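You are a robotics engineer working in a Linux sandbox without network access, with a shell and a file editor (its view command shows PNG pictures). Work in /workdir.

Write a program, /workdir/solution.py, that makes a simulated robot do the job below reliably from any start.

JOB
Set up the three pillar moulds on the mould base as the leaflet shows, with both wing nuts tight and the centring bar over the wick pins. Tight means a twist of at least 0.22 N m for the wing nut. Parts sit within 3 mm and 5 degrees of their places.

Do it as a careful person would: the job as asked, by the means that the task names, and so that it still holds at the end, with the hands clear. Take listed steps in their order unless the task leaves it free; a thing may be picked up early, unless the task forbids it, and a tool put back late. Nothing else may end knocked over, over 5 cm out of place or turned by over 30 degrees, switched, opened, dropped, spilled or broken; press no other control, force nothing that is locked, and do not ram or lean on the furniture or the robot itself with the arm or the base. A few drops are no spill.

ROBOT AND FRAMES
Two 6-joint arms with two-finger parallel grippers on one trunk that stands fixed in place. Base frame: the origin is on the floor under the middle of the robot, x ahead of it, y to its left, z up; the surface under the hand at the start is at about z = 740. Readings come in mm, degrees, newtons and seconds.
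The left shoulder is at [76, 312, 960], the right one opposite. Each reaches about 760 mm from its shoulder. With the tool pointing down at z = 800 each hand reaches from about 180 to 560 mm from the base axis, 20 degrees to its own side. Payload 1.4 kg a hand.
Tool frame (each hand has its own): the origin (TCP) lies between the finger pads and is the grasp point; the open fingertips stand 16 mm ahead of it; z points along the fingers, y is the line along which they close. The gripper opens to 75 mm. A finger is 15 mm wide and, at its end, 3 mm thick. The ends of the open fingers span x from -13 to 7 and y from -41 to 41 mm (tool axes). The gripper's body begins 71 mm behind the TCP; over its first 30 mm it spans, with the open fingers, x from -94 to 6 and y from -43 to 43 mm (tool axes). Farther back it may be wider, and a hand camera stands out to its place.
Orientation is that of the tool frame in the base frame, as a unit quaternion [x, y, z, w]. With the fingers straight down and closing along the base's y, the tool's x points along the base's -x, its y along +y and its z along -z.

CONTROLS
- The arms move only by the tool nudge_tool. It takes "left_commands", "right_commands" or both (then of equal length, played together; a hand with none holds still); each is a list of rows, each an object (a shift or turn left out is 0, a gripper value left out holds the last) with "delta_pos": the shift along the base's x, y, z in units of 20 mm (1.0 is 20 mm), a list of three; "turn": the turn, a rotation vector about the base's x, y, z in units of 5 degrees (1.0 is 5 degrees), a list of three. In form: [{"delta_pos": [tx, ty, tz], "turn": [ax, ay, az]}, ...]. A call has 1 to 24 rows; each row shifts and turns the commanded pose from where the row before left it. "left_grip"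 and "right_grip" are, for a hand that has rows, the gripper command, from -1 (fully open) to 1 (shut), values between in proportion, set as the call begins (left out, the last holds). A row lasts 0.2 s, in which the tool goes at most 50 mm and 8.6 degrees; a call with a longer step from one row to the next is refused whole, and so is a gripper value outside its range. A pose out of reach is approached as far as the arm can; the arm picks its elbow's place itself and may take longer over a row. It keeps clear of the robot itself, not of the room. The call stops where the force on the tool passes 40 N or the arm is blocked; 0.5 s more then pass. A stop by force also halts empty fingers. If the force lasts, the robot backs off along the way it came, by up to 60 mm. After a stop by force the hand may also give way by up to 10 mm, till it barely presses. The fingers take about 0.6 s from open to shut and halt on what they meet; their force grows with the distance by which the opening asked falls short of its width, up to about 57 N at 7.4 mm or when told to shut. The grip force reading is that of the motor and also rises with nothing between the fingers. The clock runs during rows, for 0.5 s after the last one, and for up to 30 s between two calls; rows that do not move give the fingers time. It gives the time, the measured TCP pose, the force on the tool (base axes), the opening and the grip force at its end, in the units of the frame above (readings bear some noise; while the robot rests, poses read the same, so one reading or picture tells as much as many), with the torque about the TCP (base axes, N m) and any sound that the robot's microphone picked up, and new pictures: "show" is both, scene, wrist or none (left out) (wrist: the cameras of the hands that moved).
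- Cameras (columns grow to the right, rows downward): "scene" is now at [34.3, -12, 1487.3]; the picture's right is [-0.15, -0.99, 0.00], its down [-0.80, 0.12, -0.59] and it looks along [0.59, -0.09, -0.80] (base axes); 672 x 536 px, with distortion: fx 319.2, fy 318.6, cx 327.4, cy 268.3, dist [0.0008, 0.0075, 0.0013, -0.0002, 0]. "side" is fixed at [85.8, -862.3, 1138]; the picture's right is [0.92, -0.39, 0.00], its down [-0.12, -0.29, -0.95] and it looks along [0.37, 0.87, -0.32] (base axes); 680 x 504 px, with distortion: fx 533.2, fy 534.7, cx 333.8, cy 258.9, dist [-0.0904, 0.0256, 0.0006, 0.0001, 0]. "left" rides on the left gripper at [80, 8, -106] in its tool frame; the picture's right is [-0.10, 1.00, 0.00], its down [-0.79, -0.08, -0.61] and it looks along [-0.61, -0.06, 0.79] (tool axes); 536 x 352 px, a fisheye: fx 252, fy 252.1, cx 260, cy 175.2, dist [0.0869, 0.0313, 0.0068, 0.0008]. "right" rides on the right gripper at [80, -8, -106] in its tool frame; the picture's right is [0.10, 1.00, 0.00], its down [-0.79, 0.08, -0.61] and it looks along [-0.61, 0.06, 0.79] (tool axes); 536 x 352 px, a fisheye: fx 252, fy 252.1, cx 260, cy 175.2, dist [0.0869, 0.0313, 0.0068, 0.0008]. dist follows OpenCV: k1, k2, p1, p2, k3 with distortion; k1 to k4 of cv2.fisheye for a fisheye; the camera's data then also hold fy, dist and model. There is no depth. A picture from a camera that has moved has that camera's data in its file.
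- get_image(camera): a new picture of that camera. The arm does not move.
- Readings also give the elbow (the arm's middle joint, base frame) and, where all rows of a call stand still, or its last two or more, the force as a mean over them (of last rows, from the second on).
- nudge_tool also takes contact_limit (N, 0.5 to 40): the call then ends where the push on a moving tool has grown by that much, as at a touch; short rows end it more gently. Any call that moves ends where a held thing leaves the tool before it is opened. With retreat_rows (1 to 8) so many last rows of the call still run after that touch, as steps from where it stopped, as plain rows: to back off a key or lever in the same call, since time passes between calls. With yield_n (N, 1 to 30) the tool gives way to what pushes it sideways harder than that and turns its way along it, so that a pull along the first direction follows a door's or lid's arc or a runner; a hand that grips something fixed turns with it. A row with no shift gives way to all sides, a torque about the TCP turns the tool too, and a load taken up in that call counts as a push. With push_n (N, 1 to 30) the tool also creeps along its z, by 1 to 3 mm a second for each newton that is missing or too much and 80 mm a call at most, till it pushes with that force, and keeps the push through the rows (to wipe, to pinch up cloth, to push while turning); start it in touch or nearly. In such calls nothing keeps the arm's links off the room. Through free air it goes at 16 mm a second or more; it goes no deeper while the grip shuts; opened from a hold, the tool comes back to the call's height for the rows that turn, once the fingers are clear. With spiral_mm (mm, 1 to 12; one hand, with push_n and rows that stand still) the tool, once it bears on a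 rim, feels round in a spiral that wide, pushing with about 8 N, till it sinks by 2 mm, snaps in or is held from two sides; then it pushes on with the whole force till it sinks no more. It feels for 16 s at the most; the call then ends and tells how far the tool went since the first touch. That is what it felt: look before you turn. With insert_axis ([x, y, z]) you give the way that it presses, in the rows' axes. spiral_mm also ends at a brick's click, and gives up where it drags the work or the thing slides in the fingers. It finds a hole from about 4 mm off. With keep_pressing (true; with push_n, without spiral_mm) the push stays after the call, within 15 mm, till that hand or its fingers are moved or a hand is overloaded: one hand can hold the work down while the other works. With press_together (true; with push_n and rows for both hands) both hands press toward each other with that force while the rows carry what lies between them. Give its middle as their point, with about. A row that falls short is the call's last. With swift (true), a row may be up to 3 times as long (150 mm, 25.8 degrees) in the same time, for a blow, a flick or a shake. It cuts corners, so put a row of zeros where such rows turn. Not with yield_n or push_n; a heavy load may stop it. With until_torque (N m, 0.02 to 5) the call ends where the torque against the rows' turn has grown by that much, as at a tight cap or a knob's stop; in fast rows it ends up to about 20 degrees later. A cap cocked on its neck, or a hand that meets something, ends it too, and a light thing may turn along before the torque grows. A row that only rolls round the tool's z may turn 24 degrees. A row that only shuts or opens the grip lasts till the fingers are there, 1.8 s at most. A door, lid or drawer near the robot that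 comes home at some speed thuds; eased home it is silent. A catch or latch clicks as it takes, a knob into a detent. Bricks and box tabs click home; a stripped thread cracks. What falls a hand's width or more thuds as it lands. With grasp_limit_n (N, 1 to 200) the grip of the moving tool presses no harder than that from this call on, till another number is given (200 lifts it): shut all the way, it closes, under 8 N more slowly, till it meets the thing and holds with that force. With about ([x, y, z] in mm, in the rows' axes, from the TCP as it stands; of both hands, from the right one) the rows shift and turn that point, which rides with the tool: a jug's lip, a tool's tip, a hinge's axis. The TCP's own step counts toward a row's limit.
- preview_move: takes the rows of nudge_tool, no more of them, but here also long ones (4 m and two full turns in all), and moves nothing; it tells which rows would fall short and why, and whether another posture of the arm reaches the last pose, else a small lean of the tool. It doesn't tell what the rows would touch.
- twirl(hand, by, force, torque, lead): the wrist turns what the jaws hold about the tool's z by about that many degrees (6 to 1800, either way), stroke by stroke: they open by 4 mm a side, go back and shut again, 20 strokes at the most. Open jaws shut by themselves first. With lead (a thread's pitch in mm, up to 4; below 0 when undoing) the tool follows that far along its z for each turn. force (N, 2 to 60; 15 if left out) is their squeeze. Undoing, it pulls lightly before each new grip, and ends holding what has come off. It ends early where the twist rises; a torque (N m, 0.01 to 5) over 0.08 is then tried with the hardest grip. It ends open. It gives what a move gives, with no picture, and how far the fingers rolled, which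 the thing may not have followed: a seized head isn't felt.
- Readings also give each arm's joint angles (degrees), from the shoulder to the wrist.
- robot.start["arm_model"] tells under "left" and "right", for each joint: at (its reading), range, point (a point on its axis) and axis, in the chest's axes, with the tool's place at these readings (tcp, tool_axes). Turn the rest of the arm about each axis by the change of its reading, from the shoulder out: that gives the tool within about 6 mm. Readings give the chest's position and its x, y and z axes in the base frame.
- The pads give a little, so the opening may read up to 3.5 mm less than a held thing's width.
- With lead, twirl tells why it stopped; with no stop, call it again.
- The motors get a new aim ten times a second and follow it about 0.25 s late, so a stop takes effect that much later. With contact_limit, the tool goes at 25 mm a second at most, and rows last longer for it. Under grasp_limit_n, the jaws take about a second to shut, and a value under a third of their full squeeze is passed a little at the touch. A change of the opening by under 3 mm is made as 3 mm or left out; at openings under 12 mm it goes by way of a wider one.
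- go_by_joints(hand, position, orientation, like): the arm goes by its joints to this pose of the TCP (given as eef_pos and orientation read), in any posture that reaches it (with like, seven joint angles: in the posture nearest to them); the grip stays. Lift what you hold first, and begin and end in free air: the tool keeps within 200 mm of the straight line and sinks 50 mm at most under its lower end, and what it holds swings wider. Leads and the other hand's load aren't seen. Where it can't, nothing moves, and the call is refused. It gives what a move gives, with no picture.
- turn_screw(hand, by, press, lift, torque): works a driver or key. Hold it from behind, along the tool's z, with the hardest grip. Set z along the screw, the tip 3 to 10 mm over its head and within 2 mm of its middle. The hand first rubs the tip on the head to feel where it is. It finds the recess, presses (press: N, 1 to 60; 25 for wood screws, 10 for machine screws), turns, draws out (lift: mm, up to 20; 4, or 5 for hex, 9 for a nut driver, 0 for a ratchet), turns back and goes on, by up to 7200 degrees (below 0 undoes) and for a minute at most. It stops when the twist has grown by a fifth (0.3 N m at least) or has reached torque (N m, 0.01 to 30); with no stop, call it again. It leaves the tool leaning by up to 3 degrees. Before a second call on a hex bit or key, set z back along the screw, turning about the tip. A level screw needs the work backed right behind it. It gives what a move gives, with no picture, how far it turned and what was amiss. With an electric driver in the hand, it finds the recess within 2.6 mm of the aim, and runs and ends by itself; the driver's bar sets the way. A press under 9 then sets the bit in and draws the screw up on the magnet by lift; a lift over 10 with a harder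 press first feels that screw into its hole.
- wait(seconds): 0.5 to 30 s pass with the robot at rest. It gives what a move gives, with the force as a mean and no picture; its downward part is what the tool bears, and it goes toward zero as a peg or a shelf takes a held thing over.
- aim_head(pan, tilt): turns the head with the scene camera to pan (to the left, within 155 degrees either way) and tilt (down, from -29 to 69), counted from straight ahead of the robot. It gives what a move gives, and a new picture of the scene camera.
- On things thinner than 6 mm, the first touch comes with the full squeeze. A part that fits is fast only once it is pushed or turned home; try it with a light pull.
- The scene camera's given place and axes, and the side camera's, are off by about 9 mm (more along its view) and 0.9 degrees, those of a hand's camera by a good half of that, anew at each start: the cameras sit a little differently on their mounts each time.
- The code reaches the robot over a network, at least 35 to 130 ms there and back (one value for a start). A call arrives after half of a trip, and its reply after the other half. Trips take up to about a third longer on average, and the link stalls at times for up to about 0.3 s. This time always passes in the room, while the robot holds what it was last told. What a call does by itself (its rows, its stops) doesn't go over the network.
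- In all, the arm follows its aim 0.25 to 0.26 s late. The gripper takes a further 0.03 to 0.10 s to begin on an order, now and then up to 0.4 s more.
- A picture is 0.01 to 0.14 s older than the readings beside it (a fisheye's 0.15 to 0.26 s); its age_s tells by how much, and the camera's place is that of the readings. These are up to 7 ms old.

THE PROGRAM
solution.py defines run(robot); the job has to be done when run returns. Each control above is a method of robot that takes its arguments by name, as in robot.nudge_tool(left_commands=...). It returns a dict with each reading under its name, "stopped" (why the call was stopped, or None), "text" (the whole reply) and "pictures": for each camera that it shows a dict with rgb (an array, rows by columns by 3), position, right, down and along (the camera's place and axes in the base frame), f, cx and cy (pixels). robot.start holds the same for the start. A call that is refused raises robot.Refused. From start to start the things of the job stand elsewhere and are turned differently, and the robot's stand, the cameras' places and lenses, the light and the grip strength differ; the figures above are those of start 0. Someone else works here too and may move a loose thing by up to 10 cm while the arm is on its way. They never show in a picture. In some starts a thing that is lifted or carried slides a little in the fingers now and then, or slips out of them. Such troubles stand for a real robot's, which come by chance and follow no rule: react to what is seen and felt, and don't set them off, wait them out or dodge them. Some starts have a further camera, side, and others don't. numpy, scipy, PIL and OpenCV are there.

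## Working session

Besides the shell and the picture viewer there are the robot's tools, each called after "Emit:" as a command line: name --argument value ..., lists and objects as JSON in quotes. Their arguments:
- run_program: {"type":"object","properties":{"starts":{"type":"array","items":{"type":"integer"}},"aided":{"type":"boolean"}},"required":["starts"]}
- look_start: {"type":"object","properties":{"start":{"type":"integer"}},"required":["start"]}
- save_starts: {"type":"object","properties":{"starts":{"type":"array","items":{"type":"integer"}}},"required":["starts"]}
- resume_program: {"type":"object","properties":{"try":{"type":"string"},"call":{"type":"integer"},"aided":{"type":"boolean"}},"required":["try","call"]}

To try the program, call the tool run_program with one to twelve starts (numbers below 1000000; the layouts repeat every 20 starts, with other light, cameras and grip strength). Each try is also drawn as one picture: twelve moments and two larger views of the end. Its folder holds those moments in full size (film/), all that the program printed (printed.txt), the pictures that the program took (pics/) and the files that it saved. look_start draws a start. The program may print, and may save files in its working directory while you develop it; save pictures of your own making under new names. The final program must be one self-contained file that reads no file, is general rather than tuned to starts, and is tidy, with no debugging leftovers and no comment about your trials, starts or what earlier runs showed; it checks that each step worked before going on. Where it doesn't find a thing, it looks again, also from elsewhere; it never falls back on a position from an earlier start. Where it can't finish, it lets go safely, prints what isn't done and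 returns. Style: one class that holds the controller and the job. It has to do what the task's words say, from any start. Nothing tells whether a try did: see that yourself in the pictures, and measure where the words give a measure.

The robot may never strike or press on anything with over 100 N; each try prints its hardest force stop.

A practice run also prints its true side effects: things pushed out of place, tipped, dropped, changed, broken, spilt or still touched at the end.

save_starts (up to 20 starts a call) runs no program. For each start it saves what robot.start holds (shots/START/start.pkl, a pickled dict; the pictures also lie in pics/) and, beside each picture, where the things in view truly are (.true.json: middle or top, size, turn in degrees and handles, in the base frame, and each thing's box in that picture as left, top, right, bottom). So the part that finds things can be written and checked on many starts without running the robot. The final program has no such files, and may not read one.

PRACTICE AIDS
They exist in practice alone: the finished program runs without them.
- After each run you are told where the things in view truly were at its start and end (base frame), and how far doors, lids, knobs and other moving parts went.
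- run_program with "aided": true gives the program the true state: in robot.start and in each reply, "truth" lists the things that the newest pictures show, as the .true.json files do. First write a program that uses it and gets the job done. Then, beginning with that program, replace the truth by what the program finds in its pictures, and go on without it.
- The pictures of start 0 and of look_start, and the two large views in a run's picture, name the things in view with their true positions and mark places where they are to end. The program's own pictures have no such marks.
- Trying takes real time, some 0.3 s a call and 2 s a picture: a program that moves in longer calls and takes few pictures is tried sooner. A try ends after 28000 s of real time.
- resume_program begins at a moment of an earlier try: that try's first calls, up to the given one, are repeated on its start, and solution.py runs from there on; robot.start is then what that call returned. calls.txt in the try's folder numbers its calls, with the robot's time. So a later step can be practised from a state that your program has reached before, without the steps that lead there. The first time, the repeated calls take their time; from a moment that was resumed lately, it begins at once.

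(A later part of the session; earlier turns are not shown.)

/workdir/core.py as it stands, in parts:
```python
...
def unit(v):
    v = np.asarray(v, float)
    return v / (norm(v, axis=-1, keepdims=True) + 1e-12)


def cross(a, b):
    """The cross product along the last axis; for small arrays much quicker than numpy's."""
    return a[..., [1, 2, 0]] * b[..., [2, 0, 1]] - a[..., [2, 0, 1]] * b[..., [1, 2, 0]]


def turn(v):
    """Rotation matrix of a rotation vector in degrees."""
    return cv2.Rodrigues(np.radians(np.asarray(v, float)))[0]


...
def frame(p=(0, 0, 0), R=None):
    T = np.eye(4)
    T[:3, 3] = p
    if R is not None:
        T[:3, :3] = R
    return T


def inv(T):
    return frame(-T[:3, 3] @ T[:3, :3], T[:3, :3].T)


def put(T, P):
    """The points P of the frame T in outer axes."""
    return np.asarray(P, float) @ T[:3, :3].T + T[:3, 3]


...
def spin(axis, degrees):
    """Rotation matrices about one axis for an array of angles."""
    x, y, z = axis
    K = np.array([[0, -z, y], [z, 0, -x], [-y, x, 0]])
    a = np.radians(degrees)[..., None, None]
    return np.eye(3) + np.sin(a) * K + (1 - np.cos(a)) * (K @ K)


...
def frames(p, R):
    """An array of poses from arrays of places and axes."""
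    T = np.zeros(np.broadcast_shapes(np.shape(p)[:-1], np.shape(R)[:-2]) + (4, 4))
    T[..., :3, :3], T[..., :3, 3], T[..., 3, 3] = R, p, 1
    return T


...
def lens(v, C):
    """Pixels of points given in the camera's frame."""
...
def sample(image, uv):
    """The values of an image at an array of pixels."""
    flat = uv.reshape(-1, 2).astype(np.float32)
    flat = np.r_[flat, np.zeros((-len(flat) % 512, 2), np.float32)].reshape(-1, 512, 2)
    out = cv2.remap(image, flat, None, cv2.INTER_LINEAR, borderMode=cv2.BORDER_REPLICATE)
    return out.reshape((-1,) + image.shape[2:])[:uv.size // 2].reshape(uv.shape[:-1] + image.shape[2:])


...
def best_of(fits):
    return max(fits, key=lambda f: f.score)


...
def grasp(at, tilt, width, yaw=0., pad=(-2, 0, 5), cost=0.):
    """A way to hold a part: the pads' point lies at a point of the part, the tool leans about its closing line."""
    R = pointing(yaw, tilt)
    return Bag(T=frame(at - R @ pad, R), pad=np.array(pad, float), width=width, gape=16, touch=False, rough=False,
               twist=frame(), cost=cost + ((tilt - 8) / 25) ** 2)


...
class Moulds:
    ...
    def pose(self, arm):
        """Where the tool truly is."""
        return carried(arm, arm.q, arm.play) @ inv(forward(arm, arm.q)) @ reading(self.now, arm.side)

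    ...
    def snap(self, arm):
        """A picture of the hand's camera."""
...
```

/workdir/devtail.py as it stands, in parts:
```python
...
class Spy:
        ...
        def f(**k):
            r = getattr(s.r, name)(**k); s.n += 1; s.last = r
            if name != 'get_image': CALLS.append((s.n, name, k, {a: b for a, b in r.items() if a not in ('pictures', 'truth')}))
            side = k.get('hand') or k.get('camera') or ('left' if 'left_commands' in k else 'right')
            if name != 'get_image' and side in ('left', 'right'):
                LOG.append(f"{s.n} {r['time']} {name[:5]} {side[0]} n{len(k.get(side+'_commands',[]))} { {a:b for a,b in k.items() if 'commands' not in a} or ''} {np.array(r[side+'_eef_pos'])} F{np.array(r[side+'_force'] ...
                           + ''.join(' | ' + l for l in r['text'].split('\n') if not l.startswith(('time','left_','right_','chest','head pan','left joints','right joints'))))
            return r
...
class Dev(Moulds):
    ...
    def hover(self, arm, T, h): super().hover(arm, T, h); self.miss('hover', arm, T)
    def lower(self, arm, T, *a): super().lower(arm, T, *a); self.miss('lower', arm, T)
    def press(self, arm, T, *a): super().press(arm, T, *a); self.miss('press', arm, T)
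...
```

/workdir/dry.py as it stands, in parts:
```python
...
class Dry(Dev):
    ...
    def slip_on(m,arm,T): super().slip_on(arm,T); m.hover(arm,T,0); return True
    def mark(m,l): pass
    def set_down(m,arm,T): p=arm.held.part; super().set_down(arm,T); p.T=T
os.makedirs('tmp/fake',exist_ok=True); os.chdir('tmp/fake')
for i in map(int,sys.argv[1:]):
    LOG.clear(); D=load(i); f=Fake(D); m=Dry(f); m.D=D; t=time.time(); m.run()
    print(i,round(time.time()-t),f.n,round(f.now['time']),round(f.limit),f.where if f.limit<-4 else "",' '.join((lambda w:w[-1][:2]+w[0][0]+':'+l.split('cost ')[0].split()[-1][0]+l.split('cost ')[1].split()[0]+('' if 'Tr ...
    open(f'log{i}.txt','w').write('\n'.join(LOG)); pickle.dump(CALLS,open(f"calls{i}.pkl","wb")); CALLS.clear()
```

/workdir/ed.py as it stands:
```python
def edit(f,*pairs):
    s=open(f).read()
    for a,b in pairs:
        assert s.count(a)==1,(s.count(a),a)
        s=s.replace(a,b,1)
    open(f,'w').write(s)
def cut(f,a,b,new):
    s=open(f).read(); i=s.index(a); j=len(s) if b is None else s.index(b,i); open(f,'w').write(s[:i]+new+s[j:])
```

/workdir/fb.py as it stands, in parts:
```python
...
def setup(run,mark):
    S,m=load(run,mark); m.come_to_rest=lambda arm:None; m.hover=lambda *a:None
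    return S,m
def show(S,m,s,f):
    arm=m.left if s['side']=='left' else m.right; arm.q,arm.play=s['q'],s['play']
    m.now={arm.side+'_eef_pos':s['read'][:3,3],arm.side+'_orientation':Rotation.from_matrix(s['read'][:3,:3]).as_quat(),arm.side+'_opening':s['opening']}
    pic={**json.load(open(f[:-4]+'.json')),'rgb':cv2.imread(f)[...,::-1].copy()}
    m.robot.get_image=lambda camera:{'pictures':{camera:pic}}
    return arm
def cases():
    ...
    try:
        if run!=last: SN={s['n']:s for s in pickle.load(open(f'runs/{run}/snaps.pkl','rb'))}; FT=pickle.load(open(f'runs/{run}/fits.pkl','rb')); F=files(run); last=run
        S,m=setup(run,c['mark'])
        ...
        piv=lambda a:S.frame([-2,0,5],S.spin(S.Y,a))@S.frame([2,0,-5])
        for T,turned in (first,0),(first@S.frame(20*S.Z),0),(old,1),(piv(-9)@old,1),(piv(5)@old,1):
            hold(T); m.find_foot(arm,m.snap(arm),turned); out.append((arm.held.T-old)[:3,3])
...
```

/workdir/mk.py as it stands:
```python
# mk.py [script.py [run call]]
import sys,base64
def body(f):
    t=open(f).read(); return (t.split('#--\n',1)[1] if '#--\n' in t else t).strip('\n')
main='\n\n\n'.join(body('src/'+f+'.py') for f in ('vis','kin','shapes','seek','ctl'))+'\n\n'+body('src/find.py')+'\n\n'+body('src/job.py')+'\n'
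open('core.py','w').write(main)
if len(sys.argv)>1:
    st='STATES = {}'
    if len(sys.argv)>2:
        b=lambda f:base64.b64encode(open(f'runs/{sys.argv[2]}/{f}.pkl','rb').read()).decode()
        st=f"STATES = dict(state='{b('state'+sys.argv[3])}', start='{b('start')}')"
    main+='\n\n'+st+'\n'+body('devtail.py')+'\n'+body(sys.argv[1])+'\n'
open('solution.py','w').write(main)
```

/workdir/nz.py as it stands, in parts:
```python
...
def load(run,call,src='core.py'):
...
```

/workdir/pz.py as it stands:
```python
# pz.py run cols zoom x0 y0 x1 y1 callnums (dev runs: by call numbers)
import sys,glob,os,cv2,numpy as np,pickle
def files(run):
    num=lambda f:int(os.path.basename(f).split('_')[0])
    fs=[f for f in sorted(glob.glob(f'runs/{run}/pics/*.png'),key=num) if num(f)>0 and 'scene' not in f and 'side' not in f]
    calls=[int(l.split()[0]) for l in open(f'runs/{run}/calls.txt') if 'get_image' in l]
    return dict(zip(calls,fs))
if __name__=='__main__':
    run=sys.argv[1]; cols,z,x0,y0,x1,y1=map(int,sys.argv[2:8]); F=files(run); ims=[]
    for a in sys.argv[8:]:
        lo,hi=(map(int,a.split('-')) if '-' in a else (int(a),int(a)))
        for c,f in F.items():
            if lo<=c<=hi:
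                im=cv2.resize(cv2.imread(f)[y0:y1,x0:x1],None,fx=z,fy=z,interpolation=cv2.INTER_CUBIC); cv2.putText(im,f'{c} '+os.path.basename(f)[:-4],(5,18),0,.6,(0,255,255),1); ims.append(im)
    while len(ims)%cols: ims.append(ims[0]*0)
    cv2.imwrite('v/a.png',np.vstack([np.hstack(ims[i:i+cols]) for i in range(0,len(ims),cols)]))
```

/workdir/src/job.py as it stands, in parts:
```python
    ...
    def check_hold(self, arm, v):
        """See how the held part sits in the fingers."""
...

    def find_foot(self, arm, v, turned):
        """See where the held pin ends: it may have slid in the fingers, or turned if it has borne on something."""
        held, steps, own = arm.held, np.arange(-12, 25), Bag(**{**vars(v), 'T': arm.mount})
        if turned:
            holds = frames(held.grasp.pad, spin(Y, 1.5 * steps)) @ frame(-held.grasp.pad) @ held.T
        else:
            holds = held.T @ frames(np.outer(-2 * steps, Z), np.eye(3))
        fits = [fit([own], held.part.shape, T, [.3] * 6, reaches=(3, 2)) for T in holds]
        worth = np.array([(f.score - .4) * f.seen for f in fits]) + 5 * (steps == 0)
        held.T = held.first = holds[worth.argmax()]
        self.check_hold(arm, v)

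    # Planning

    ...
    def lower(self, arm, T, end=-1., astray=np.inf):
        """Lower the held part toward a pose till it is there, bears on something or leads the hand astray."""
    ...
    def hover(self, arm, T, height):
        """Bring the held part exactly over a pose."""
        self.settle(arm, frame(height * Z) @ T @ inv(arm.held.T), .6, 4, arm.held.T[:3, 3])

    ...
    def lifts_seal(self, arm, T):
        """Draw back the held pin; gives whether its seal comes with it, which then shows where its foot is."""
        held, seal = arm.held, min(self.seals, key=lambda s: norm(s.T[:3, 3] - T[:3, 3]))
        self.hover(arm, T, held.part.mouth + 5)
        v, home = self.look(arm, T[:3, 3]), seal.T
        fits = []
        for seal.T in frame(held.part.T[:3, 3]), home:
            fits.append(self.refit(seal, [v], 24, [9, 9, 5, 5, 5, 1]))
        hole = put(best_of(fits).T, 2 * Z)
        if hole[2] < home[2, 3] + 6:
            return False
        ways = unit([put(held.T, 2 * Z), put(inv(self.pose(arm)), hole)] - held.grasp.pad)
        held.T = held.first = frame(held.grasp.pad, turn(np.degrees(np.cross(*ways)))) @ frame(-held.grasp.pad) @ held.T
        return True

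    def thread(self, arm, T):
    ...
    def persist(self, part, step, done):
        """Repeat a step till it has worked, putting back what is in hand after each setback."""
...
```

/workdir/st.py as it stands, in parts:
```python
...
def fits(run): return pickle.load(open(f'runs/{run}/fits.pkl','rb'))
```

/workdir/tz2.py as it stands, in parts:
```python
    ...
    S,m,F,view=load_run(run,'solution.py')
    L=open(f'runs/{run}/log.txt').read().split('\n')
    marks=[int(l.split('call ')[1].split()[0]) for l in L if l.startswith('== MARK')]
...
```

```bash
cd /workdir; cat > e8.py <<'EOF'
from ed import edit
s=open('src/job.py').read()
a=s.index('    def find_foot('); b=s.index('    # Planning')
s=s[:a]+'''    def pin_end(self, arm, v):
        """The pixel at which the held pin stops standing out from what lies to both its sides."""
        T = inv(arm.mount) @ arm.held.T
        line = put(T, np.outer(np.arange(30, -60, -.5), Z))
        uv = lens(v, line[:, None] + np.outer([-5.5, 5.5, -1.6, -.8, 0, .8, 1.6], unit(cross(T[:3, 2], T[:3, 3]))))
        colours = sample(v.channels[..., :3], uv)
        contrast = norm(colours[:, :2, None] - colours[:, None, 2:], axis=3).min(1).max(1)
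        inside = ((uv[:, 4] > 0) & (uv[:, 4] < v.size)).all(1)
        return uv[np.cumsum((np.minimum(contrast / np.median(contrast[:40]), 1) - .45) * inside).argmax(), 4]

    def find_foot(self, arm, v, turned):
        """See where the held pin ends: it may have slid down in the fingers, or turned if it has borne on something."""
        held, steps = arm.held, np.arange(-40, 41) if turned else np.arange(80)
        if turned:
            holds = frames(held.grasp.pad, spin(Y, steps / 2)) @ frame(-held.grasp.pad) @ held.T
        else:
            holds = held.T @ frames(np.outer(-steps / 2, Z), np.eye(3))
        feet = lens(v, put(inv(arm.mount), (holds @ [0, 0, 2, 1])[:, :3]))
        held.T = held.first = holds[np.argmin(norm(feet - self.pin_end(arm, v), axis=1) - 4 * (steps == 0))]
        self.check_hold(arm, v)

'''+s[b:]
open('src/job.py','w').write(s)
EOF
python e8.py && python mk.py && cat > fb2.py <<'EOF'
from fb import *
last=None; ims=[]
for c in list(cases())[int(sys.argv[1])::2]:
    run=c['run']
    try:
        if run!=last: SN={s['n']:s for s in pickle.load(open(f'runs/{run}/snaps.pkl','rb'))}; FT=pickle.load(open(f'runs/{run}/fits.pkl','rb')); F=files(run); last=run
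        S,m=setup(run,c['mark'])
    except Exception as e: print(run,'skip',e); continue
    pin=next(p for p in m.pins if p.name.startswith(c['name'])); fs=[FT[i] for i in c['fits'][-3:]]
    first,old=fs[0]['T0'],max(fs,key=lambda f:f['score'])['T']
    arm=show(S,m,SN[c['pic']],F[c['pic']]); out=[]
    for T in first,old:
        arm.held=S.Bag(part=pin,T=T,first=T,grasp=pin.grasps[0],width=2.5); v=m.snap(arm)
        e=m.pin_end(arm,v); s=np.arange(-60,30,.25); uv=S.lens(v,S.put(S.inv(arm.mount)@T,np.outer(s,S.Z)))
        i=np.linalg.norm(uv-e,axis=1).argmin(); out+=[s[i], np.linalg.norm(uv[i]-uv[240])*np.sign(s[i])]
    print(run,c['name'],c['pic'],np.array(out),e,flush=True)
EOF
(python fb2.py 0 > o1.txt 2>&1 & python fb2.py 1 > o2.txt 2>&1; wait); cat o1.txt o2.txt
```

```text
044_start0 large 294 [ 0.5  0.4 -2.  -1.6] [255.8  95.5]
044_start0 small 398 [ 1.   1.2 -1.5 -1.8] [251.6  66.5]
044_start1 medium 331 [ 3.   2.4 -2.5 -1.9] [260.7  92.9]
044_start11 large 419 [ 2.   1.6 -2.  -1.6] [253.8  89.4]
044_start11 small 548 [-0.5 -0.6 -2.  -2.4] [249.6  67.6]
044_start15 medium 401 [-1.  -1.  -2.5 -2.5] [253.   72.4]
044_start19 large 324 [ 2.   1.3 -3.  -1.9] [255.3 113.1]
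044_start19 small 446 [ 2.5  1.7 -3.5 -2.2] [255.2 110.8]
045_start1 medium 368 [ 1.5  1.2 -2.5 -1.9] [260.6  93.5]
045_start14 large 289 [ 0.5  0.5 -2.5 -2.6] [270.9  50.2]
045_start14 small 399 [ 0.   0.  -3.5 -2.2] [254.3 109.5]
045_start16 medium 345 [ 1.   0.6 -3.5 -2.1] [259.7 110. ]
045_start17 large 286 [-2.5 -2.3 -2.5 -2.3] [253.9  77. ]
045_start17 small 396 [-1.  -0.8 -2.5 -1.9] [256.   93.7]
045_start18 medium 414 [ 0.5  0.4 -3.  -2.4] [252.2  92.9]
045_start2 large 339 [-0.5 -0.4 -2.5 -2. ] [254.2  97.2]
045_start2 small 442 [ 0.  0. -2. -2.] [253.3  91.6]
045_start4 medium 347 [-2.  -2.  -2.5 -2.4] [259.2  89. ]
045_start6 large 290 [ 2.   1.9 -2.  -1.8] [264.1  81.2]
045_start6 small 416 [-1.5 -2.  -2.  -2.6] [260.2  46.8]
045_start8 medium 350 [12.  14.5 11.  13.2] [268.1  83. ]
046_start103 large 296 [ 1.   1.1 -1.5 -1.6] [257.6  59.9]
046_start103 small 406 [ 0.   0.  -1.5 -2.5] [267.4  44.8]
046_start105 medium 409 [-1.5 -1.  -3.  -1.9] [253.1 120.2]
046_start107 large 285 [-0.5 -0.4 -2.  -1.6] [254.9  93.8]
046_start107 small 393 [-6.5 -6.2 -8.  -7.5] [252.3  74.9]
046_start110 medium 371 [ 0.5  0.6 -1.5 -1.8] [251.8  56. ]
046_start111 large 359 [ 2.   1.6 -2.5 -1.9] [256.8  95.5]
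046_start111 small 465 [ 0.   0.  -2.  -2.3] [252.2  60.8]
046_start112 medium 378 [-3.5 -4.8 -4.  -5.4] [241.4  61.8]
046_start13 large 292 [ 2.   1.3 -3.  -1.9] [258.5 113.1]
046_start13 small 402 [-0.5 -0.4 -3.  -2.4] [257.4  98.6]
046_start16 medium 344 [ 1.   0.6 -3.  -1.8] [259.7 109.6]
046_start17 large 344 [ 2.   1.9 -2.5 -2.2] [254.1  78.2]
046_start17 small 473 [ 0.5  0.4 -2.5 -1.8] [256.   92.5]
046_start2 medium 409 [ 4.   3.4 -2.  -1.6] [252.8  66.2]
046_start6 large 298 [-1.  -0.9 -2.5 -2.3] [263.5  74.2]
046_start6 small 406 [ 1.5  2.  -1.5 -2. ] [260.8  52. ]
048_start214 medium 339 [-2.5 -2.4 -2.5 -2.4] [249.7  72.6]
048_start218 large 288 [ 1.5  1.  -2.5 -1.6] [251.  108.8]
048_start218 small 404 [ 0.   0.  -2.5 -2.5] [246.3  76.4]
051_start306 medium 387 [-1.  -1.  -2.5 -2.4] [250.8  37.4]
051_start307 large 348 [ 0.   0.  -1.5 -1.2] [251.7 106.6]
051_start307 small 483 [2. 2. 0. 0.] [250.2  95.4]
051_start313 medium 349 [ 1.5  1.  -2.5 -1.5] [255.  114.9]
051_start317 large 293 [-1.5 -1.5 -2.5 -2.4] [262.   83.3]
051_start317 small 402 [-4.  -3.2 -3.  -2.4] [263.1  93. ]
055_start403 medium 354 [ 0.5  0.6 -2.  -2.3] [255.5  36.2]
055_start412 large 290 [-0.5 -0.7 -2.  -2.8] [254.3  53.4]
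055_start412 small 400 [ 2.   2.4 -1.  -1.2] [256.7  71.4]
058_start512 medium 371 [-4.5 -5.6 -6.  -7.3] [264.   55.8]
058_start514 medium 343 [ 0.5  0.4 -2.  -1.8] [267.1  89.4]
044_start0 medium 346 [ 0.  0. -2. -2.] [253.5  80.2]
044_start1 large 282 [ 1.5  1.  -3.5 -2.1] [261.7 106.4]
044_start1 small 384 [ 2.   2.  -2.  -1.9] [259.1  78. ]
044_start11 medium 470 [ 0.  0. -2. -2.] [251.5  79.3]
044_start15 large 320 [ 0.5  0.7 -1.5 -2. ] [265.1  57.7]
044_start15 small 452 [ 2.   1.7 -2.5 -2. ] [255.3  89.9]
044_start19 medium 375 [ 3.   2.  -3.5 -2.2] [254.9 108.5]
045_start1 large 288 [ 1.5  1.  -2.5 -1.5] [261.6 106.6]
045_start1 small 423 [ 1.   1.  -2.5 -2.4] [259.3  80.1]
045_start14 medium 342 [-1.  -1.  -2.5 -2.5] [249.6  77.3]
045_start16 large 291 [ 1.5  0.9 -3.  -1.8] [259.7 108. ]
045_start16 small 399 [ 2.   1.6 -2.5 -1.9] [258.3  97.6]
045_start17 medium 342 [-3.  -2.7 -3.  -2.7] [253.6  74.6]
045_start18 large 287 [ 1.   0.7 -3.  -1.9] [254.4 106.4]
045_start18 small 467 [ 1.   1.  -2.5 -2.4] [250.8  82.9]
045_start2 medium 389 [ 2.5  2.  -2.5 -1.9] [252.6  60.9]
045_start4 large 291 [-4.5 -4.4 -3.  -3. ] [258.6  86.5]
045_start4 small 401 [ 1.  1. -1. -1.] [259.6  91.5]
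045_start6 medium 343 [-4.  -3.6 -7.  -6.1] [259.   25.4]
045_start8 large 292 [-0.5 -0.5 -2.  -1.9] [268.   79.8]
045_start8 small 406 [ 0.   0.  -3.5 -2.7] [270.1  91.3]
046_start103 medium 352 [-2.  -2.4 -2.  -2.4] [252.6  22.3]
046_start105 large 284 [ 0.5  0.3 -3.5 -1.9] [253.3 110.9]
046_start105 small 483 [-0.5 -0.4 -2.5 -2. ] [251.6 107. ]
046_start107 medium 341 [-3.5 -3.4 -5.5 -5.2] [252.4  75.8]
046_start110 large 295 [ 0.5  0.7 -1.5 -2.1] [265.8  58.1]
046_start110 small 428 [-1.  -1.  -2.  -1.9] [254.3  72.7]
046_start111 medium 411 [-0.5 -0.5 -2.  -1.9] [254.2  76. ]
046_start112 large 325 [-0.5 -0.7 -1.5 -2. ] [241.6  63.3]
046_start112 small 428 [ 0.   0.  -1.5 -1.7] [244.5  75. ]
046_start13 medium 348 [ 1.5  1.  -2.5 -1.6] [258.5 114.6]
046_start16 large 288 [ 1.5  0.9 -3.  -1.8] [259.7 110. ]
046_start16 small 399 [-1.  -0.8 -3.  -2.3] [258.1  96.8]
046_start17 medium 419 [-1.5 -1.1 -3.  -2.2] [255.5  90.7]
046_start2 large 330 [-1. -1. -3. -3.] [253.   89.3]
046_start2 small 462 [-1. -1. -2. -2.] [252.7  85.9]
046_start6 medium 353 [ 0.   0.  -2.5 -2.3] [260.2  36. ]
048_start214 large 285 [-0.5 -0.5 -2.5 -2.6] [247.1  43.4]
048_start214 small 392 [ 1.5  0.9 -3.5 -2.1] [254.  103.5]
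048_start218 medium 349 [ 0.5  0.4 -2.5 -2. ] [248.5  88.7]
051_start306 large 336 [-1. -1. -2. -2.] [255.4  89.2]
051_start306 small 445 [ 1.5  2.1 -1.  -1.4] [251.9  65. ]
051_start307 medium 427 [ 1.  1. -2. -2.] [250.6  97.8]
051_start313 large 292 [ 1.5  1.  -3.  -1.8] [255.1 113.8]
051_start313 small 428 [ 0.5  0.4 -2.5 -1.9] [253.8 100.3]
051_start317 medium 347 [ 0.   0.  -2.5 -2.4] [261.6  81.1]
055_start403 large 293 [ 0.   0.  -2.  -2.1] [257.5  58.4]
055_start403 small 412 [ 1.5  2.4 -1.5 -2.3] [273.1  45.1]
055_start412 medium 345 [-5.  -6.6 -5.5 -7.2] [254.5  51.8]
058_start512 large 317 [ 0.   0.  -1.5 -2. ] [264.1  58.7]
058_start514 large 291 [-1.5 -1.5 -2.  -2. ] [263.3  45.9]
058_start514 small 397 [ 3.   1.9 -3.5 -2.1] [268.6 106.6]
```

```bash
cd /workdir; cat > fb3.py <<'EOF'
from fb import *
want={('045_start8','medium'),('046_start107','small'),('058_start512','medium'),('055_start412','medium'),('045_start6','medium'),('046_start107','medium'),('046_start112','medium'),('051_start307','small')}
ims=[]
for c in cases():
    run=c['run']
    if (run,c['name']) not in want: continue
    SN={s['n']:s for s in pickle.load(open(f'runs/{run}/snaps.pkl','rb'))}; FT=pickle.load(open(f'runs/{run}/fits.pkl','rb')); F=files(run)
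    S,m=setup(run,c['mark'])
    pin=next(p for p in m.pins if p.name.startswith(c['name'])); fs=[FT[i] for i in c['fits'][-3:]]
    first,old=fs[0]['T0'],max(fs,key=lambda f:f['score'])['T']
    arm=show(S,m,SN[c['pic']],F[c['pic']])
    arm.held=S.Bag(part=pin,T=old,first=old,grasp=pin.grasps[0],width=2.5); v=m.snap(arm); e=m.pin_end(arm,v)
    o=S.lens(v,S.put(S.inv(arm.mount)@old,np.zeros(3)))
    x0,y0=int(o[0])-30,max(0,int(o[1])-35); z=5
    im=cv2.resize(v.rgb[y0:y0+70,x0:x0+60,::-1],None,fx=z,fy=z,interpolation=cv2.INTER_CUBIC)
    for p,col in (o,(0,0,255)),(e,(255,0,0)): cv2.line(im,(0,int((p[1]-y0+.5)*z)),(90,int((p[1]-y0+.5)*z)),col,1)
    cv2.putText(im,run[:3]+run[9:]+c['name'],(5,18),0,.6,(0,255,255),1); ims.append(im)
    L=open(f'runs/{run}/log.txt').read().split('\n'); i=next(i for i,l in enumerate(L) if f"pic[{c['pic']}]" in l)
    print(run,c['name'],c['pic'])
    for l in L[i:]:
        if l.startswith('>> ') and any(k in l for k in('HOLD','lower','press','PUSH','SEAT',' is ')): print('   ',l[:170])
        if l.startswith('>> SEAT') or 'PUSH' in l: break
while len(ims)%4: ims.append(ims[0]*0)
cv2.imwrite('v/a.png',np.vstack([np.hstack(ims[i:i+4]) for i in range(0,len(ims),4)]))
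EOF
python fb3.py
```

```text
045_start6 medium 343
    >> HOLD [-1.9 -0.1  1.2  0.  -1.  -0. ] ([551.0, -15.0, 902.0], -49, 2) ([553.0, -13.0, 901.0], -85.0, 3)
    >> lower [ 6.4 -7.  15.3 -1.5 -1.3  0.1] [0.8, -1.3, 5.1]
    >> press [-0.3  1.3 15.7  0.2  0.1  0.1] [-2.0, 1.7, 0.7]
    >> PUSH False [ 0.3  3.3 16.3 -0.3 -0.2  0.3] [-2.2, 2.0, 0.6]
045_start8 medium 350
    >> HOLD [-1.2 -0.   0.4  0.  -0.7 -0. ] ([285.0, -250.0, 860.0], -91, 1) ([280.0, -248.0, 859.0], -138.0, 1)
    >> lower [ 0.5 -1.7 -1.7 -0.5 -0.4 -0.2] [0.8, -2.8, 0.5]
    >> press [-0.2 -2.1 -2.1 -0.5 -0.2  0.2] [-1.7, 2.3, 0.2]
    >> PUSH True [-0.  -1.8 -1.7 -0.7  0.   0.5] [-1.2, 1.4, 0.6]
046_start107 medium 341
    >> HOLD [-1.3 -0.2  0.4  0.1 -0.8 -0.1] ([354.0, -162.0, 900.0], -74, 1) ([346.0, -156.0, 897.0], -105.0, 2)
    >> lower [ 0.5 -0.6  0.9 -0.4 -0.2  0.1] [-0.7, 2.9, 3.0]
    >> press [ 0.4 -0.9  0.8 -0.2 -0.3  0.3] [-0.1, 1.9, 2.0]
    >> PUSH True [ 0.2 -1.   1.2 -0.2 -0.3  0.5] [2.1, -1.4, 0.7]
046_start107 small 393
    >> HOLD [-1.1 -0.2  0.3  0.1 -0.7 -0.1] ([388.0, -158.0, 902.0], -58, 1) ([378.0, -155.0, 897.0], -95.0, 2)
    >> lower [ 0.8 -1.2  2.2 -0.3 -0.3  0.3] [0.4, -0.3, 7.0]
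    >> press [ 0.3 -1.7  2.8 -0.3 -0.3 -0.1] [0.6, -0.2, 1.5]
    >> PUSH True [ 1.1 -2.1  3.5 -0.3 -0.2  0.1] [1.1, -0.5, 1.6]
046_start112 medium 378
    >> HOLD [-0.4 -0.3  0.3  0.1 -0.3 -0.1] ([483.0, -220.0, 861.0], -43, 1) ([473.0, -221.0, 860.0], -91.0, 2)
    >> lower [ 1.  -2.2 -1.3 -0.4 -0.2 -0.1] [-0.7, 0.9, 2.3]
    >> press [-0.1 -4.   0.1 -1.1 -0.1 -0.1] [1.3, -0.4, 1.9]
    >> PUSH True [ 0.9 -1.2  0.7 -0.9 -0.1 -0.1] [1.7, -0.8, 1.1]
051_start307 small 483
    >> HOLD [-1.7  0.1  0.5 -0.1 -0.9  0. ] ([389.0, -153.0, 899.0], -58, 1) ([388.0, -152.0, 898.0], -142.0, 1)
    >> lower [ 0.3 -1.6 13.7 -0.5 -0.3 -0.1] [-3.6, 2.9, 6.2]
    >> press [ 0.4 -0.4 -0.2  0.  -0.2 -0.1] [2.6, -2.4, 0.4]
    >> PUSH True [ 0.5 -1.2 -0.6 -0.1  0.   0. ] [0.5, 0.5, -0.4]
055_start412 medium 345
    >> HOLD [-0.3 -0.   0.4 -0.  -0.2 -0. ] ([438.0, -196.0, 898.0], -43, 1) ([431.0, -194.0, 896.0], -92.0, 2)
    >> lower [ 1.  -0.3 -0.1 -0.  -0.1  0.1] [-3.0, 3.4, 1.0]
    >> press [-0.8 -1.4  0.  -0.9 -0.2  0. ] [-2.4, 4.2, 1.8]
    >> PUSH True [ 1.5 -2.   0.9 -1.  -0.6  0.5] [-0.7, 1.3, 1.8]
058_start512 medium 371
    >> HOLD [-1.2  0.1  0.6 -0.  -0.7  0. ] ([437.0, -197.0, 896.0], -44, 1) ([431.0, -197.0, 893.0], -100.0, 1)
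    >> lower [ 5.1 -6.9  9.7 -1.4 -0.9 -0. ] [-1.4, 1.4, 4.3]
    >> press [ 5.1 -7.1 12.6 -1.5 -1.   0.2] [-3.3, 3.5, -0.2]
    >> PUSH False [ 7.4 -7.  12.9 -1.5 -0.9  0.3] [-2.5, 2.8, -0.2]
```

View /workdir/v/a.png

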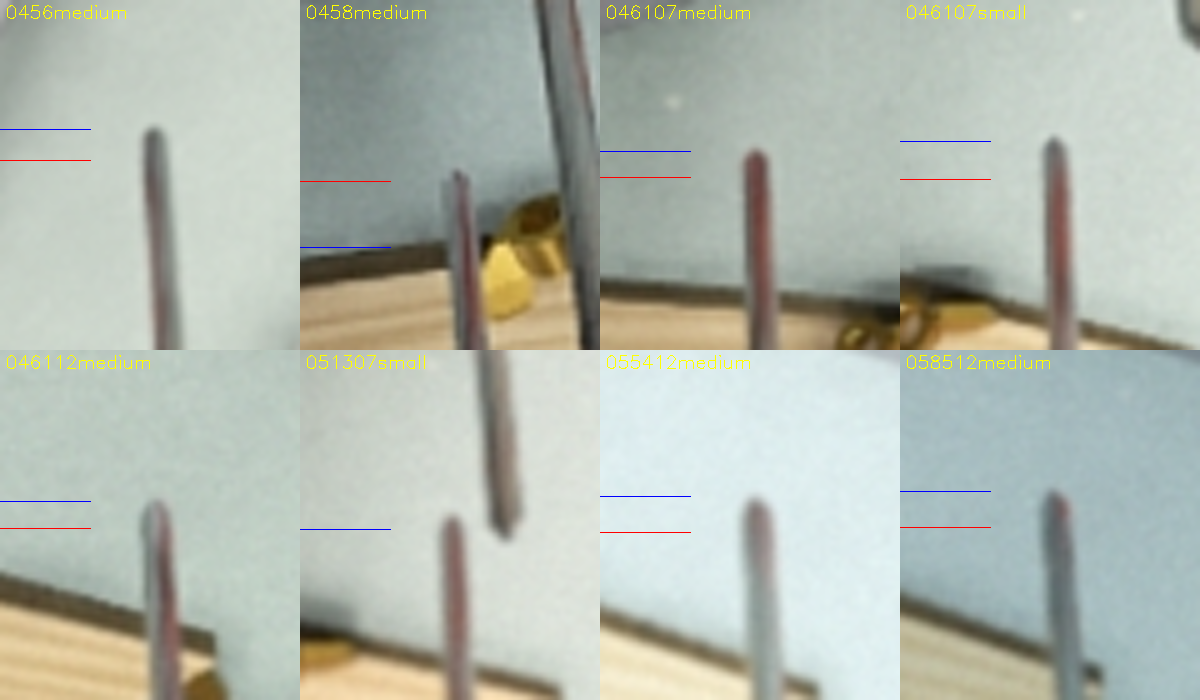

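```bash
cd /workdir; cat > e8.py <<'EOF'
from ed import edit
edit('src/job.py',
("""            holds = frames(held.grasp.pad, spin(Y, steps / 2)) @ frame(-held.grasp.pad) @ held.T
        else:
            holds = held.T @ frames(np.outer(-steps / 2, Z), np.eye(3))
        feet = lens(v, put(inv(arm.mount), (holds @ [0, 0, 2, 1])[:, :3]))
        held.T = held.first = holds[np.argmin(norm(feet - self.pin_end(arm, v), axis=1) - 4 * (steps == 0))]
""","""            holds = frames(held.grasp.pad, spin(Y, steps / 2)) @ frame(-held.grasp.pad) @ held.first
        else:
            holds = held.first @ frames(np.outer(-steps / 2, Z), np.eye(3))
        rows = lens(v, put(inv(arm.mount), holds[:, :3, 3]))[:, 1]
        held.T = held.first = holds[np.argmin(abs(rows - self.pin_end(arm, v)[1]) - 3.3 * (steps == 0))]
"""),
("np.arange(-40, 41) if turned else np.arange(80)","np.arange(-40, 41) if turned else np.arange(100)"),
("""        self.hover(arm, T, held.part.mouth + 5)
""","""        self.hover(arm, T, held.part.mouth + 6)
"""),
("""        hole = put(best_of(fits).T, 2 * Z)
        if hole[2] < home[2, 3] + 6:
            return False
        ways = unit([put(held.T, 2 * Z), put(inv(self.pose(arm)), hole)] - held.grasp.pad)
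        held.T = held.first = frame(held.grasp.pad, turn(np.degrees(np.cross(*ways)))) @ frame(-held.grasp.pad) @ held.T
        return True
""","""        found = best_of(fits).T
        if norm((found - home)[:3, 3]) < 5:
            return False
        ways = unit(np.array([held.T, inv(self.pose(arm)) @ found])[:, :3] @ [0, 0, 2, 1] - held.grasp.pad)
        lean = np.degrees(np.cross(*ways))
        if norm(lean) > 2.5:
            held.T = held.first = frame(held.grasp.pad, turn(lean)) @ frame(-held.grasp.pad) @ held.T
        return True
"""))
edit('devtail.py',("def lower(self, arm, T, *a): super().lower(arm, T, *a);","def lower(self, arm, T, *a, **k): super().lower(arm, T, *a, **k);"))
edit('fb.py',("(first,0),(first@S.frame(20*S.Z),0),(old,1),(piv(-9)@old,1),(piv(5)@old,1)","(first,0),(first@S.frame(20*S.Z),0),(first,1),(piv(-9)@first,1),(piv(5)@first,1)"))
EOF
python e8.py && python mk.py && (python fb.py foot 0 > o1.txt 2>&1 & python fb.py foot 1 > o2.txt 2>&1; wait); cat o1.txt o2.txt | awk '{printf "%s | ", $0; if (NR%2==0) print ""}'; (python fb.py seal 0 > o1.txt 2>&1 & python fb.py seal 1 > o2.txt 2>&1; wait); cat o1.txt o2.txt
```

```text
044_start0 large 294 0.0 0.0 0.0 0.0 0.1  | 044_start0 small 398 0.0 0.5 0.0 0.3 0.6  | 
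044_start1 medium 331 0.0 3.6 0.0 0.6 0.5 BAD | 044_start11 large 419 0.0 5.2 0.0 0.4 0.3 BAD | 
044_start11 small 548 0.0 0.5 0.0 0.2 0.0  | 044_start15 medium 401 0.0 1.0 0.0 0.2 0.2  | 
044_start19 large 324 0.0 2.5 0.0 0.3 0.3 BAD | 044_start19 small 446 0.0 2.6 0.0 0.2 0.2 BAD | 
045_start1 medium 368 0.0 2.1 0.0 0.3 0.3  | 045_start14 large 289 0.0 0.0 0.0 0.0 0.2  | 
045_start14 small 399 0.0 0.0 0.0 0.0 0.0  | 045_start16 medium 345 0.0 1.5 0.0 0.1 0.1  | 
045_start17 large 286 0.0 2.6 0.0 0.8 0.5 BAD | 045_start17 small 396 0.0 0.0 0.0 0.2 0.2  | 
045_start18 medium 414 0.0 1.6 0.0 0.1 0.1  | 045_start2 large 339 0.0 0.0 0.0 0.0 0.1  | 
045_start2 small 442 0.0 0.0 0.0 0.0 0.0  | 045_start4 medium 347 0.0 2.1 0.0 1.0 0.7  | 
045_start6 large 290 0.0 2.6 0.0 0.5 0.7 BAD | 045_start6 small 416 0.0 1.6 0.0 1.0 1.0  | 
045_start8 medium 350 0.0 11.9 11.5 9.1 11.5 BAD | 046_start103 large 296 0.0 0.5 0.0 0.2 0.2  | 
046_start103 small 406 0.0 0.0 0.0 0.0 0.0  | 046_start105 medium 409 0.0 1.5 0.0 0.3 0.1  | 
046_start107 large 285 0.0 0.0 0.0 0.0 0.1  | 046_start107 small 393 6.4 6.4 5.4 5.6 5.4 BAD | 
046_start110 medium 371 0.0 0.0 0.0 0.3 0.3  | 046_start111 large 359 0.0 2.1 0.0 0.3 0.4  | 
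046_start111 small 465 0.0 0.5 0.0 0.3 0.0  | 046_start112 medium 378 3.3 2.9 5.2 5.6 5.2 BAD | 
046_start13 large 292 0.0 1.4 0.0 0.3 0.3  | 046_start13 small 402 0.0 1.0 0.0 0.2 0.2  | 
046_start16 medium 344 0.0 1.5 0.0 0.1 0.1  | 046_start17 large 344 0.0 1.6 0.0 0.5 0.9  | 
046_start17 small 473 0.0 1.6 0.0 0.2 0.2  | 046_start2 medium 409 0.0 4.4 0.0 0.6 0.6 BAD | 
046_start6 large 298 0.0 1.0 0.0 0.2 0.4  | 046_start6 small 406 0.0 1.5 0.0 1.3 1.3  | 
048_start214 medium 339 0.0 2.0 0.0 0.8 0.6  | 048_start218 large 288 0.0 2.0 0.0 0.2 0.1  | 
048_start218 small 404 0.0 0.0 0.0 0.0 0.0  | 051_start306 medium 387 0.0 1.2 0.0 0.2 0.2  | 
051_start307 large 348 0.0 0.5 0.0 0.0 0.0  | 051_start307 small 483 0.0 2.1 0.0 0.3 0.7  | 
051_start313 medium 349 0.0 1.0 0.0 0.1 0.1  | 051_start317 large 293 0.0 2.1 0.0 0.4 0.4  | 
051_start317 small 402 0.0 3.1 0.0 0.7 0.9 BAD | 055_start403 medium 354 0.0 0.5 0.0 0.0 0.2  | 
055_start412 large 290 0.0 0.5 0.0 0.7 0.4  | 055_start412 small 400 0.0 1.5 0.0 0.8 0.8  | 
058_start512 medium 371 4.4 4.4 6.0 6.0 5.6 BAD | 058_start514 medium 343 0.0 0.5 0.0 0.2 0.0  | 
044_start0 medium 346 0.0 0.0 0.0 0.0 0.0  | 044_start1 large 282 0.0 2.0 0.0 0.2 0.1  | 
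044_start1 small 384 0.0 2.6 0.0 0.6 0.8 BAD | 044_start11 medium 470 0.0 0.0 0.0 0.2 0.2  | 
044_start15 large 320 0.0 0.5 0.0 0.0 0.6  | 044_start15 small 452 0.0 2.6 0.0 0.5 0.3 BAD | 
044_start19 medium 375 0.0 3.6 0.0 0.4 0.4 BAD | 045_start1 large 288 0.0 2.6 0.0 0.2 0.1 BAD | 
045_start1 small 423 0.0 1.0 0.0 0.4 0.4  | 045_start14 medium 342 0.0 1.0 0.0 0.4 0.2  | 
045_start16 large 291 0.0 2.1 0.0 0.2 0.2  | 045_start16 small 399 0.0 2.1 0.0 0.5 0.5  | 
045_start17 medium 342 0.0 3.1 0.0 1.1 0.9 BAD | 045_start18 large 287 0.0 1.5 0.0 0.1 0.0  | 
045_start18 small 467 0.0 1.0 0.0 0.2 0.2  | 045_start2 medium 389 0.0 2.8 0.0 0.3 0.3 BAD | 
045_start4 large 291 4.7 4.1 2.1 1.8 2.7 BAD | 045_start4 small 401 0.0 1.5 0.0 0.5 0.5  | 
045_start6 medium 343 4.0 4.0 3.6 3.6 3.6 BAD | 045_start8 large 292 0.0 0.5 0.0 0.2 0.2  | 
045_start8 small 406 0.0 0.0 0.0 0.0 0.0  | 046_start103 medium 352 0.0 1.8 0.0 0.8 0.8  | 
046_start105 large 284 0.0 1.0 0.0 0.1 0.0  | 046_start105 small 483 0.0 0.5 0.0 0.2 0.0  | 
046_start107 medium 341 3.5 3.5 0.0 2.9 3.8 BAD | 046_start110 large 295 0.0 0.5 0.0 0.7 0.0  | 
046_start110 small 428 0.0 0.0 0.0 0.0 0.2  | 046_start111 medium 411 0.0 0.5 0.0 0.2 0.2  | 
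046_start112 large 325 0.0 0.5 0.0 0.7 0.0  | 046_start112 small 428 0.0 0.5 0.0 0.3 0.3  | 
046_start13 medium 348 0.0 1.6 0.0 0.1 0.1  | 046_start16 large 288 0.0 2.0 0.0 0.2 0.3  | 
046_start16 small 399 0.0 1.1 0.0 0.1 0.3  | 046_start17 medium 419 0.0 3.1 0.0 0.5 0.3 BAD | 
046_start2 large 330 0.0 1.1 0.0 0.2 0.4  | 046_start2 small 462 0.0 1.0 0.0 0.4 0.4  | 
046_start6 medium 353 0.0 0.6 0.0 0.0 0.0  | 048_start214 large 285 0.0 0.0 0.0 0.2 0.2  | 
048_start214 small 392 0.0 1.5 0.0 0.1 0.1  | 048_start218 medium 349 0.0 0.5 0.0 0.1 0.1  | 
051_start306 large 336 0.0 0.5 0.0 0.4 0.2  | 051_start306 small 445 0.0 1.0 0.0 1.3 1.0  | 
051_start307 medium 427 0.0 1.6 0.0 0.4 0.4  | 051_start313 large 292 0.0 1.0 0.0 0.1 0.1  | 
051_start313 small 428 0.0 0.5 0.0 0.0 0.2  | 051_start317 medium 347 0.0 0.5 0.0 0.2 0.0  | 
055_start403 large 293 0.0 0.5 0.0 0.2 0.0  | 055_start403 small 412 0.0 1.3 0.0 1.0 1.0  | 
055_start412 medium 345 4.7 4.2 5.2 5.5 4.9 BAD | 058_start512 large 317 0.0 0.5 0.0 0.0 0.3  | 
058_start514 large 291 0.0 2.2 0.0 0.4 0.4  | 058_start514 small 397 0.0 3.1 0.0 0.3 0.5 BAD | 
046_start105 medium 445 True seal z 9.0 foot err before [ 0.9 -1. ] after [-0.7  2. ]
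046_start17 large 382 True seal z 11.0 foot err before [ 1.1 -1.3] after [-1.5  1.2]
046_start17 small 511 False seal z 0.0 foot err before [ 0.1 -1.1] after [ 0.1 -1.1]
051_start307 large 385 False seal z 0.0 foot err before [-0.2 -1.2] after [-0.2 -1.2]
051_start313 medium 387 True seal z 12.0 foot err before [ 0.6 -1. ] after [ 0.6 -1. ]
058_start512 medium 402 True seal z 10.0 foot err before [ 7.5 -6.6] after [0.3 0.6]
058_start512 medium 426 True seal z 6.0 foot err before [ 7.7 -7. ] after [-0.   0.2]
058_start512 medium 449 True seal z 11.0 foot err before [ 7.7 -7. ] after [-0.5  1.6]
058_start512 medium 473 True seal z 11.0 foot err before [ 9.7 -8.1] after [0.1 0.1]
058_start512 medium 496 True seal z 10.0 foot err before [ 9.4 -8.2] after [-0.8  0.7]
058_start512 medium 519 True seal z 5.0 foot err before [ 9.9 -8.6] after [ 6.9 -4.4]
058_start512 medium 543 True seal z 14.0 foot err before [ 13.5 -12.2] after [-0.3  0.8]
058_start512 medium 565 False seal z 14.0 foot err before [ 13.8 -13. ] after [ 13.8 -13. ]
058_start512 medium 587 True seal z 13.0 foot err before [ 13.9 -13.2] after [ 2.5 -1.8]
058_start512 medium 609 False seal z 15.0 foot err before [ 15.1 -13.5] after [ 15.1 -13.5]
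058_start512 medium 632 True seal z 12.0 foot err before [ 15.6 -13.9] after [ 13.1 -12. ]
044_start11 medium 507 True seal z 13.0 foot err before [ 0.7 -1.6] after [-2.   0.9]
044_start15 large 359 True seal z 10.0 foot err before [2.8 0.9] after [2.8 0.9]
044_start19 medium 406 False seal z 0.0 foot err before [-0.1  0.1] after [-0.1  0.1]
045_start1 large 324 True seal z 9.0 foot err before [0.8 0.1] after [0.8 0.1]
045_start18 large 325 True seal z 10.0 foot err before [0.5 0.6] after [0.5 0.6]
045_start18 large 348 True seal z 9.0 foot err before [0.2 0. ] after [0.2 0. ]
045_start18 large 373 True seal z 9.0 foot err before [0.4 0.3] after [0.4 0.3]
045_start6 medium 376 False seal z 0.0 foot err before [ 0.3 -1.5] after [ 0.3 -1.5]
046_start105 large 320 True seal z 10.0 foot err before [ 0.3 -0.1] after [ 0.3 -0.1]
046_start105 large 344 True seal z 10.0 foot err before [ 0.5 -0.1] after [ 0.5 -0.1]
046_start105 large 365 True seal z 9.0 foot err before [0.1 0.3] after [0.1 0.3]
046_start110 large 330 True seal z 8.0 foot err before [0.8 0.2] after [0.8 0.2]
046_start2 large 368 False seal z 0.0 foot err before [-0.7  1.3] after [-0.7  1.3]
```

```bash
cd /workdir; cat > e8.py <<'EOF'
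from ed import edit
edit('src/job.py',
("""        lean = np.degrees(np.cross(*ways))
        if norm(lean) > 2.5:
            held.T = held.first = frame(held.grasp.pad, turn(lean)) @ frame(-held.grasp.pad) @ held.T
""","""        lean = np.degrees(np.cross(*ways))
        lean *= lean @ lean / (lean @ lean + 6)
        held.T = held.first = frame(held.grasp.pad, turn(lean)) @ frame(-held.grasp.pad) @ held.T
"""))
edit('dry.py',("    def mark(m,l): pass\n","""    def mark(m,l): pass
    def pin_end(m,arm,v): super().pin_end(arm,v); return lens(v,put(inv(arm.mount),arm.held.first[:3,3]))
    def push_home(m,arm,T):
        r=super().push_home(arm,T); p=arm.held.part; p.n=getattr(p,'n',0)+1
        return r and (p.n>2 or not os.environ.get('FAIL'))
    def lifts_seal(m,arm,T): r=super().lifts_seal(arm,T); return r and arm.held.part.n==1
"""))
EOF
python e8.py && python mk.py && (python fb.py seal 0 > o1.txt 2>&1 & python fb.py seal 1 > o2.txt 2>&1; wait); cat o1.txt o2.txt; python mk.py all.py; (FAIL=1 python dry.py 3 > o1.txt 2>&1 & python dry.py 12 > o2.txt 2>&1; wait); cat o1.txt o2.txt; cat pins.py; cat mk.py
```

```text
046_start105 medium 445 True seal z 9.0 foot err before [ 0.9 -1. ] after [0.  0.8]
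046_start17 large 382 True seal z 11.0 foot err before [ 1.1 -1.3] after [-0.4  0.1]
046_start17 small 511 False seal z 0.0 foot err before [ 0.1 -1.1] after [ 0.1 -1.1]
051_start307 large 385 False seal z 0.0 foot err before [-0.2 -1.2] after [-0.2 -1.2]
051_start313 medium 387 True seal z 12.0 foot err before [ 0.6 -1. ] after [0.1 0.1]
058_start512 medium 402 True seal z 10.0 foot err before [ 7.5 -6.6] after [0.9 0. ]
058_start512 medium 426 True seal z 6.0 foot err before [ 7.7 -7. ] after [ 0.5 -0.3]
058_start512 medium 449 True seal z 11.0 foot err before [ 7.7 -7. ] after [-0.   1.1]
058_start512 medium 473 True seal z 11.0 foot err before [ 9.7 -8.1] after [ 0.6 -0.4]
058_start512 medium 496 True seal z 10.0 foot err before [ 9.4 -8.2] after [-0.3  0.3]
058_start512 medium 519 True seal z 5.0 foot err before [ 9.9 -8.6] after [ 7.6 -5.5]
058_start512 medium 543 True seal z 14.0 foot err before [ 13.5 -12.2] after [-0.   0.5]
058_start512 medium 565 False seal z 14.0 foot err before [ 13.8 -13. ] after [ 13.8 -13. ]
058_start512 medium 587 True seal z 13.0 foot err before [ 13.9 -13.2] after [ 2.8 -2.2]
058_start512 medium 609 False seal z 15.0 foot err before [ 15.1 -13.5] after [ 15.1 -13.5]
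058_start512 medium 632 True seal z 12.0 foot err before [ 15.6 -13.9] after [ 14.3 -12.9]
044_start11 medium 507 True seal z 13.0 foot err before [ 0.7 -1.6] after [-1.  -0.1]
044_start15 large 359 True seal z 10.0 foot err before [2.8 0.9] after [1.5 0.3]
044_start19 medium 406 False seal z 0.0 foot err before [-0.1  0.1] after [-0.1  0.1]
045_start1 large 324 True seal z 9.0 foot err before [0.8 0.1] after [0.7 0.2]
045_start18 large 325 True seal z 10.0 foot err before [0.5 0.6] after [0.2 0.8]
045_start18 large 348 True seal z 9.0 foot err before [0.2 0. ] after [-0.3  0.3]
045_start18 large 373 True seal z 9.0 foot err before [0.4 0.3] after [0.3 0.4]
045_start6 medium 376 False seal z 0.0 foot err before [ 0.3 -1.5] after [ 0.3 -1.5]
046_start105 large 320 True seal z 10.0 foot err before [ 0.3 -0.1] after [ 0.3 -0.1]
046_start105 large 344 True seal z 10.0 foot err before [ 0.5 -0.1] after [ 0.5 -0.1]
046_start105 large 365 True seal z 9.0 foot err before [0.1 0.3] after [-0.1  0.5]
046_start110 large 330 True seal z 8.0 foot err before [0.8 0.2] after [0.8 0.2]
046_start2 large 368 False seal z 0.0 foot err before [-0.7  1.3] after [-0.7  1.3]
The moulds are set up.
3 25 901 1370 0  sel:r5.1 sem:r2.9 ses:r3.3 pil:l10.1 pim:l22.2 pis:r11.7 tul:l6.8 tum:l15.1* tum:r2.7 tus:r2.8 plc:r4.4 nuw:r9.9* nuw:r4.1 nuw:r13.9* nuw:r9.9* nuw:r1.7 bac:r15.0
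The moulds are set up.
12 22 581 981 0  sel:l5.4 sem:r3.1 ses:l3.7 pil:l11.3 pim:l11.3 pis:l9.9 tul:r5.7 tum:l13.5* tum:r2.3 tus:r2.5 plc:r6.1 nuw:r13.1* nuw:r7.1* nuw:r1.8 nuw:r10.1* nuw:r4.5 bac:r5.1
def script(m):
    m.get_ready()
    for part in m.parts[:6]:
        m.persist(part, m.install, lambda: part.seated)
# mk.py [script.py [run call]]
import sys,base64
def body(f):
    t=open(f).read(); return (t.split('#--\n',1)[1] if '#--\n' in t else t).strip('\n')
main='\n\n\n'.join(body('src/'+f+'.py') for f in ('vis','kin','shapes','seek','ctl'))+'\n\n'+body('src/find.py')+'\n\n'+body('src/job.py')+'\n'
open('core.py','w').write(main)
if len(sys.argv)>1:
    st='STATES = {}'
    if len(sys.argv)>2:
        b=lambda f:base64.b64encode(open(f'runs/{sys.argv[2]}/{f}.pkl','rb').read()).decode()
        st=f"STATES = dict(state='{b('state'+sys.argv[3])}', start='{b('start')}')"
    main+='\n\n'+st+'\n'+body('devtail.py')+'\n'+body(sys.argv[1])+'\n'
open('solution.py','w').write(main)
```

```bash
cd /workdir; grep "== MARK" runs/058_start512/log.txt; cat > pins2.py <<'EOF'
def script(m):
    class Cap(Exception): pass
    n0, snap = m.robot.n, m.snap
    def capped(arm):
        if m.robot.n > n0 + 230: raise Cap('cap')
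        return snap(arm)
    m.snap = capped
    for part in m.parts[:6]:
        m.persist(part, m.install, lambda: part.seated)
EOF
c=$(grep "== MARK large wick" runs/058_start512/log.txt | awk '{print $7}'); echo $c; python mk.py pins2.py 058_start512 $c
```

```text
== MARK calibrated call 98 t 174.8
== MARK large seal call 177 t 324.4
== MARK medium seal call 247 t 433.7
== MARK small seal call 297 t 509.7
== MARK large wick pin call 350 t 589.1
350
```

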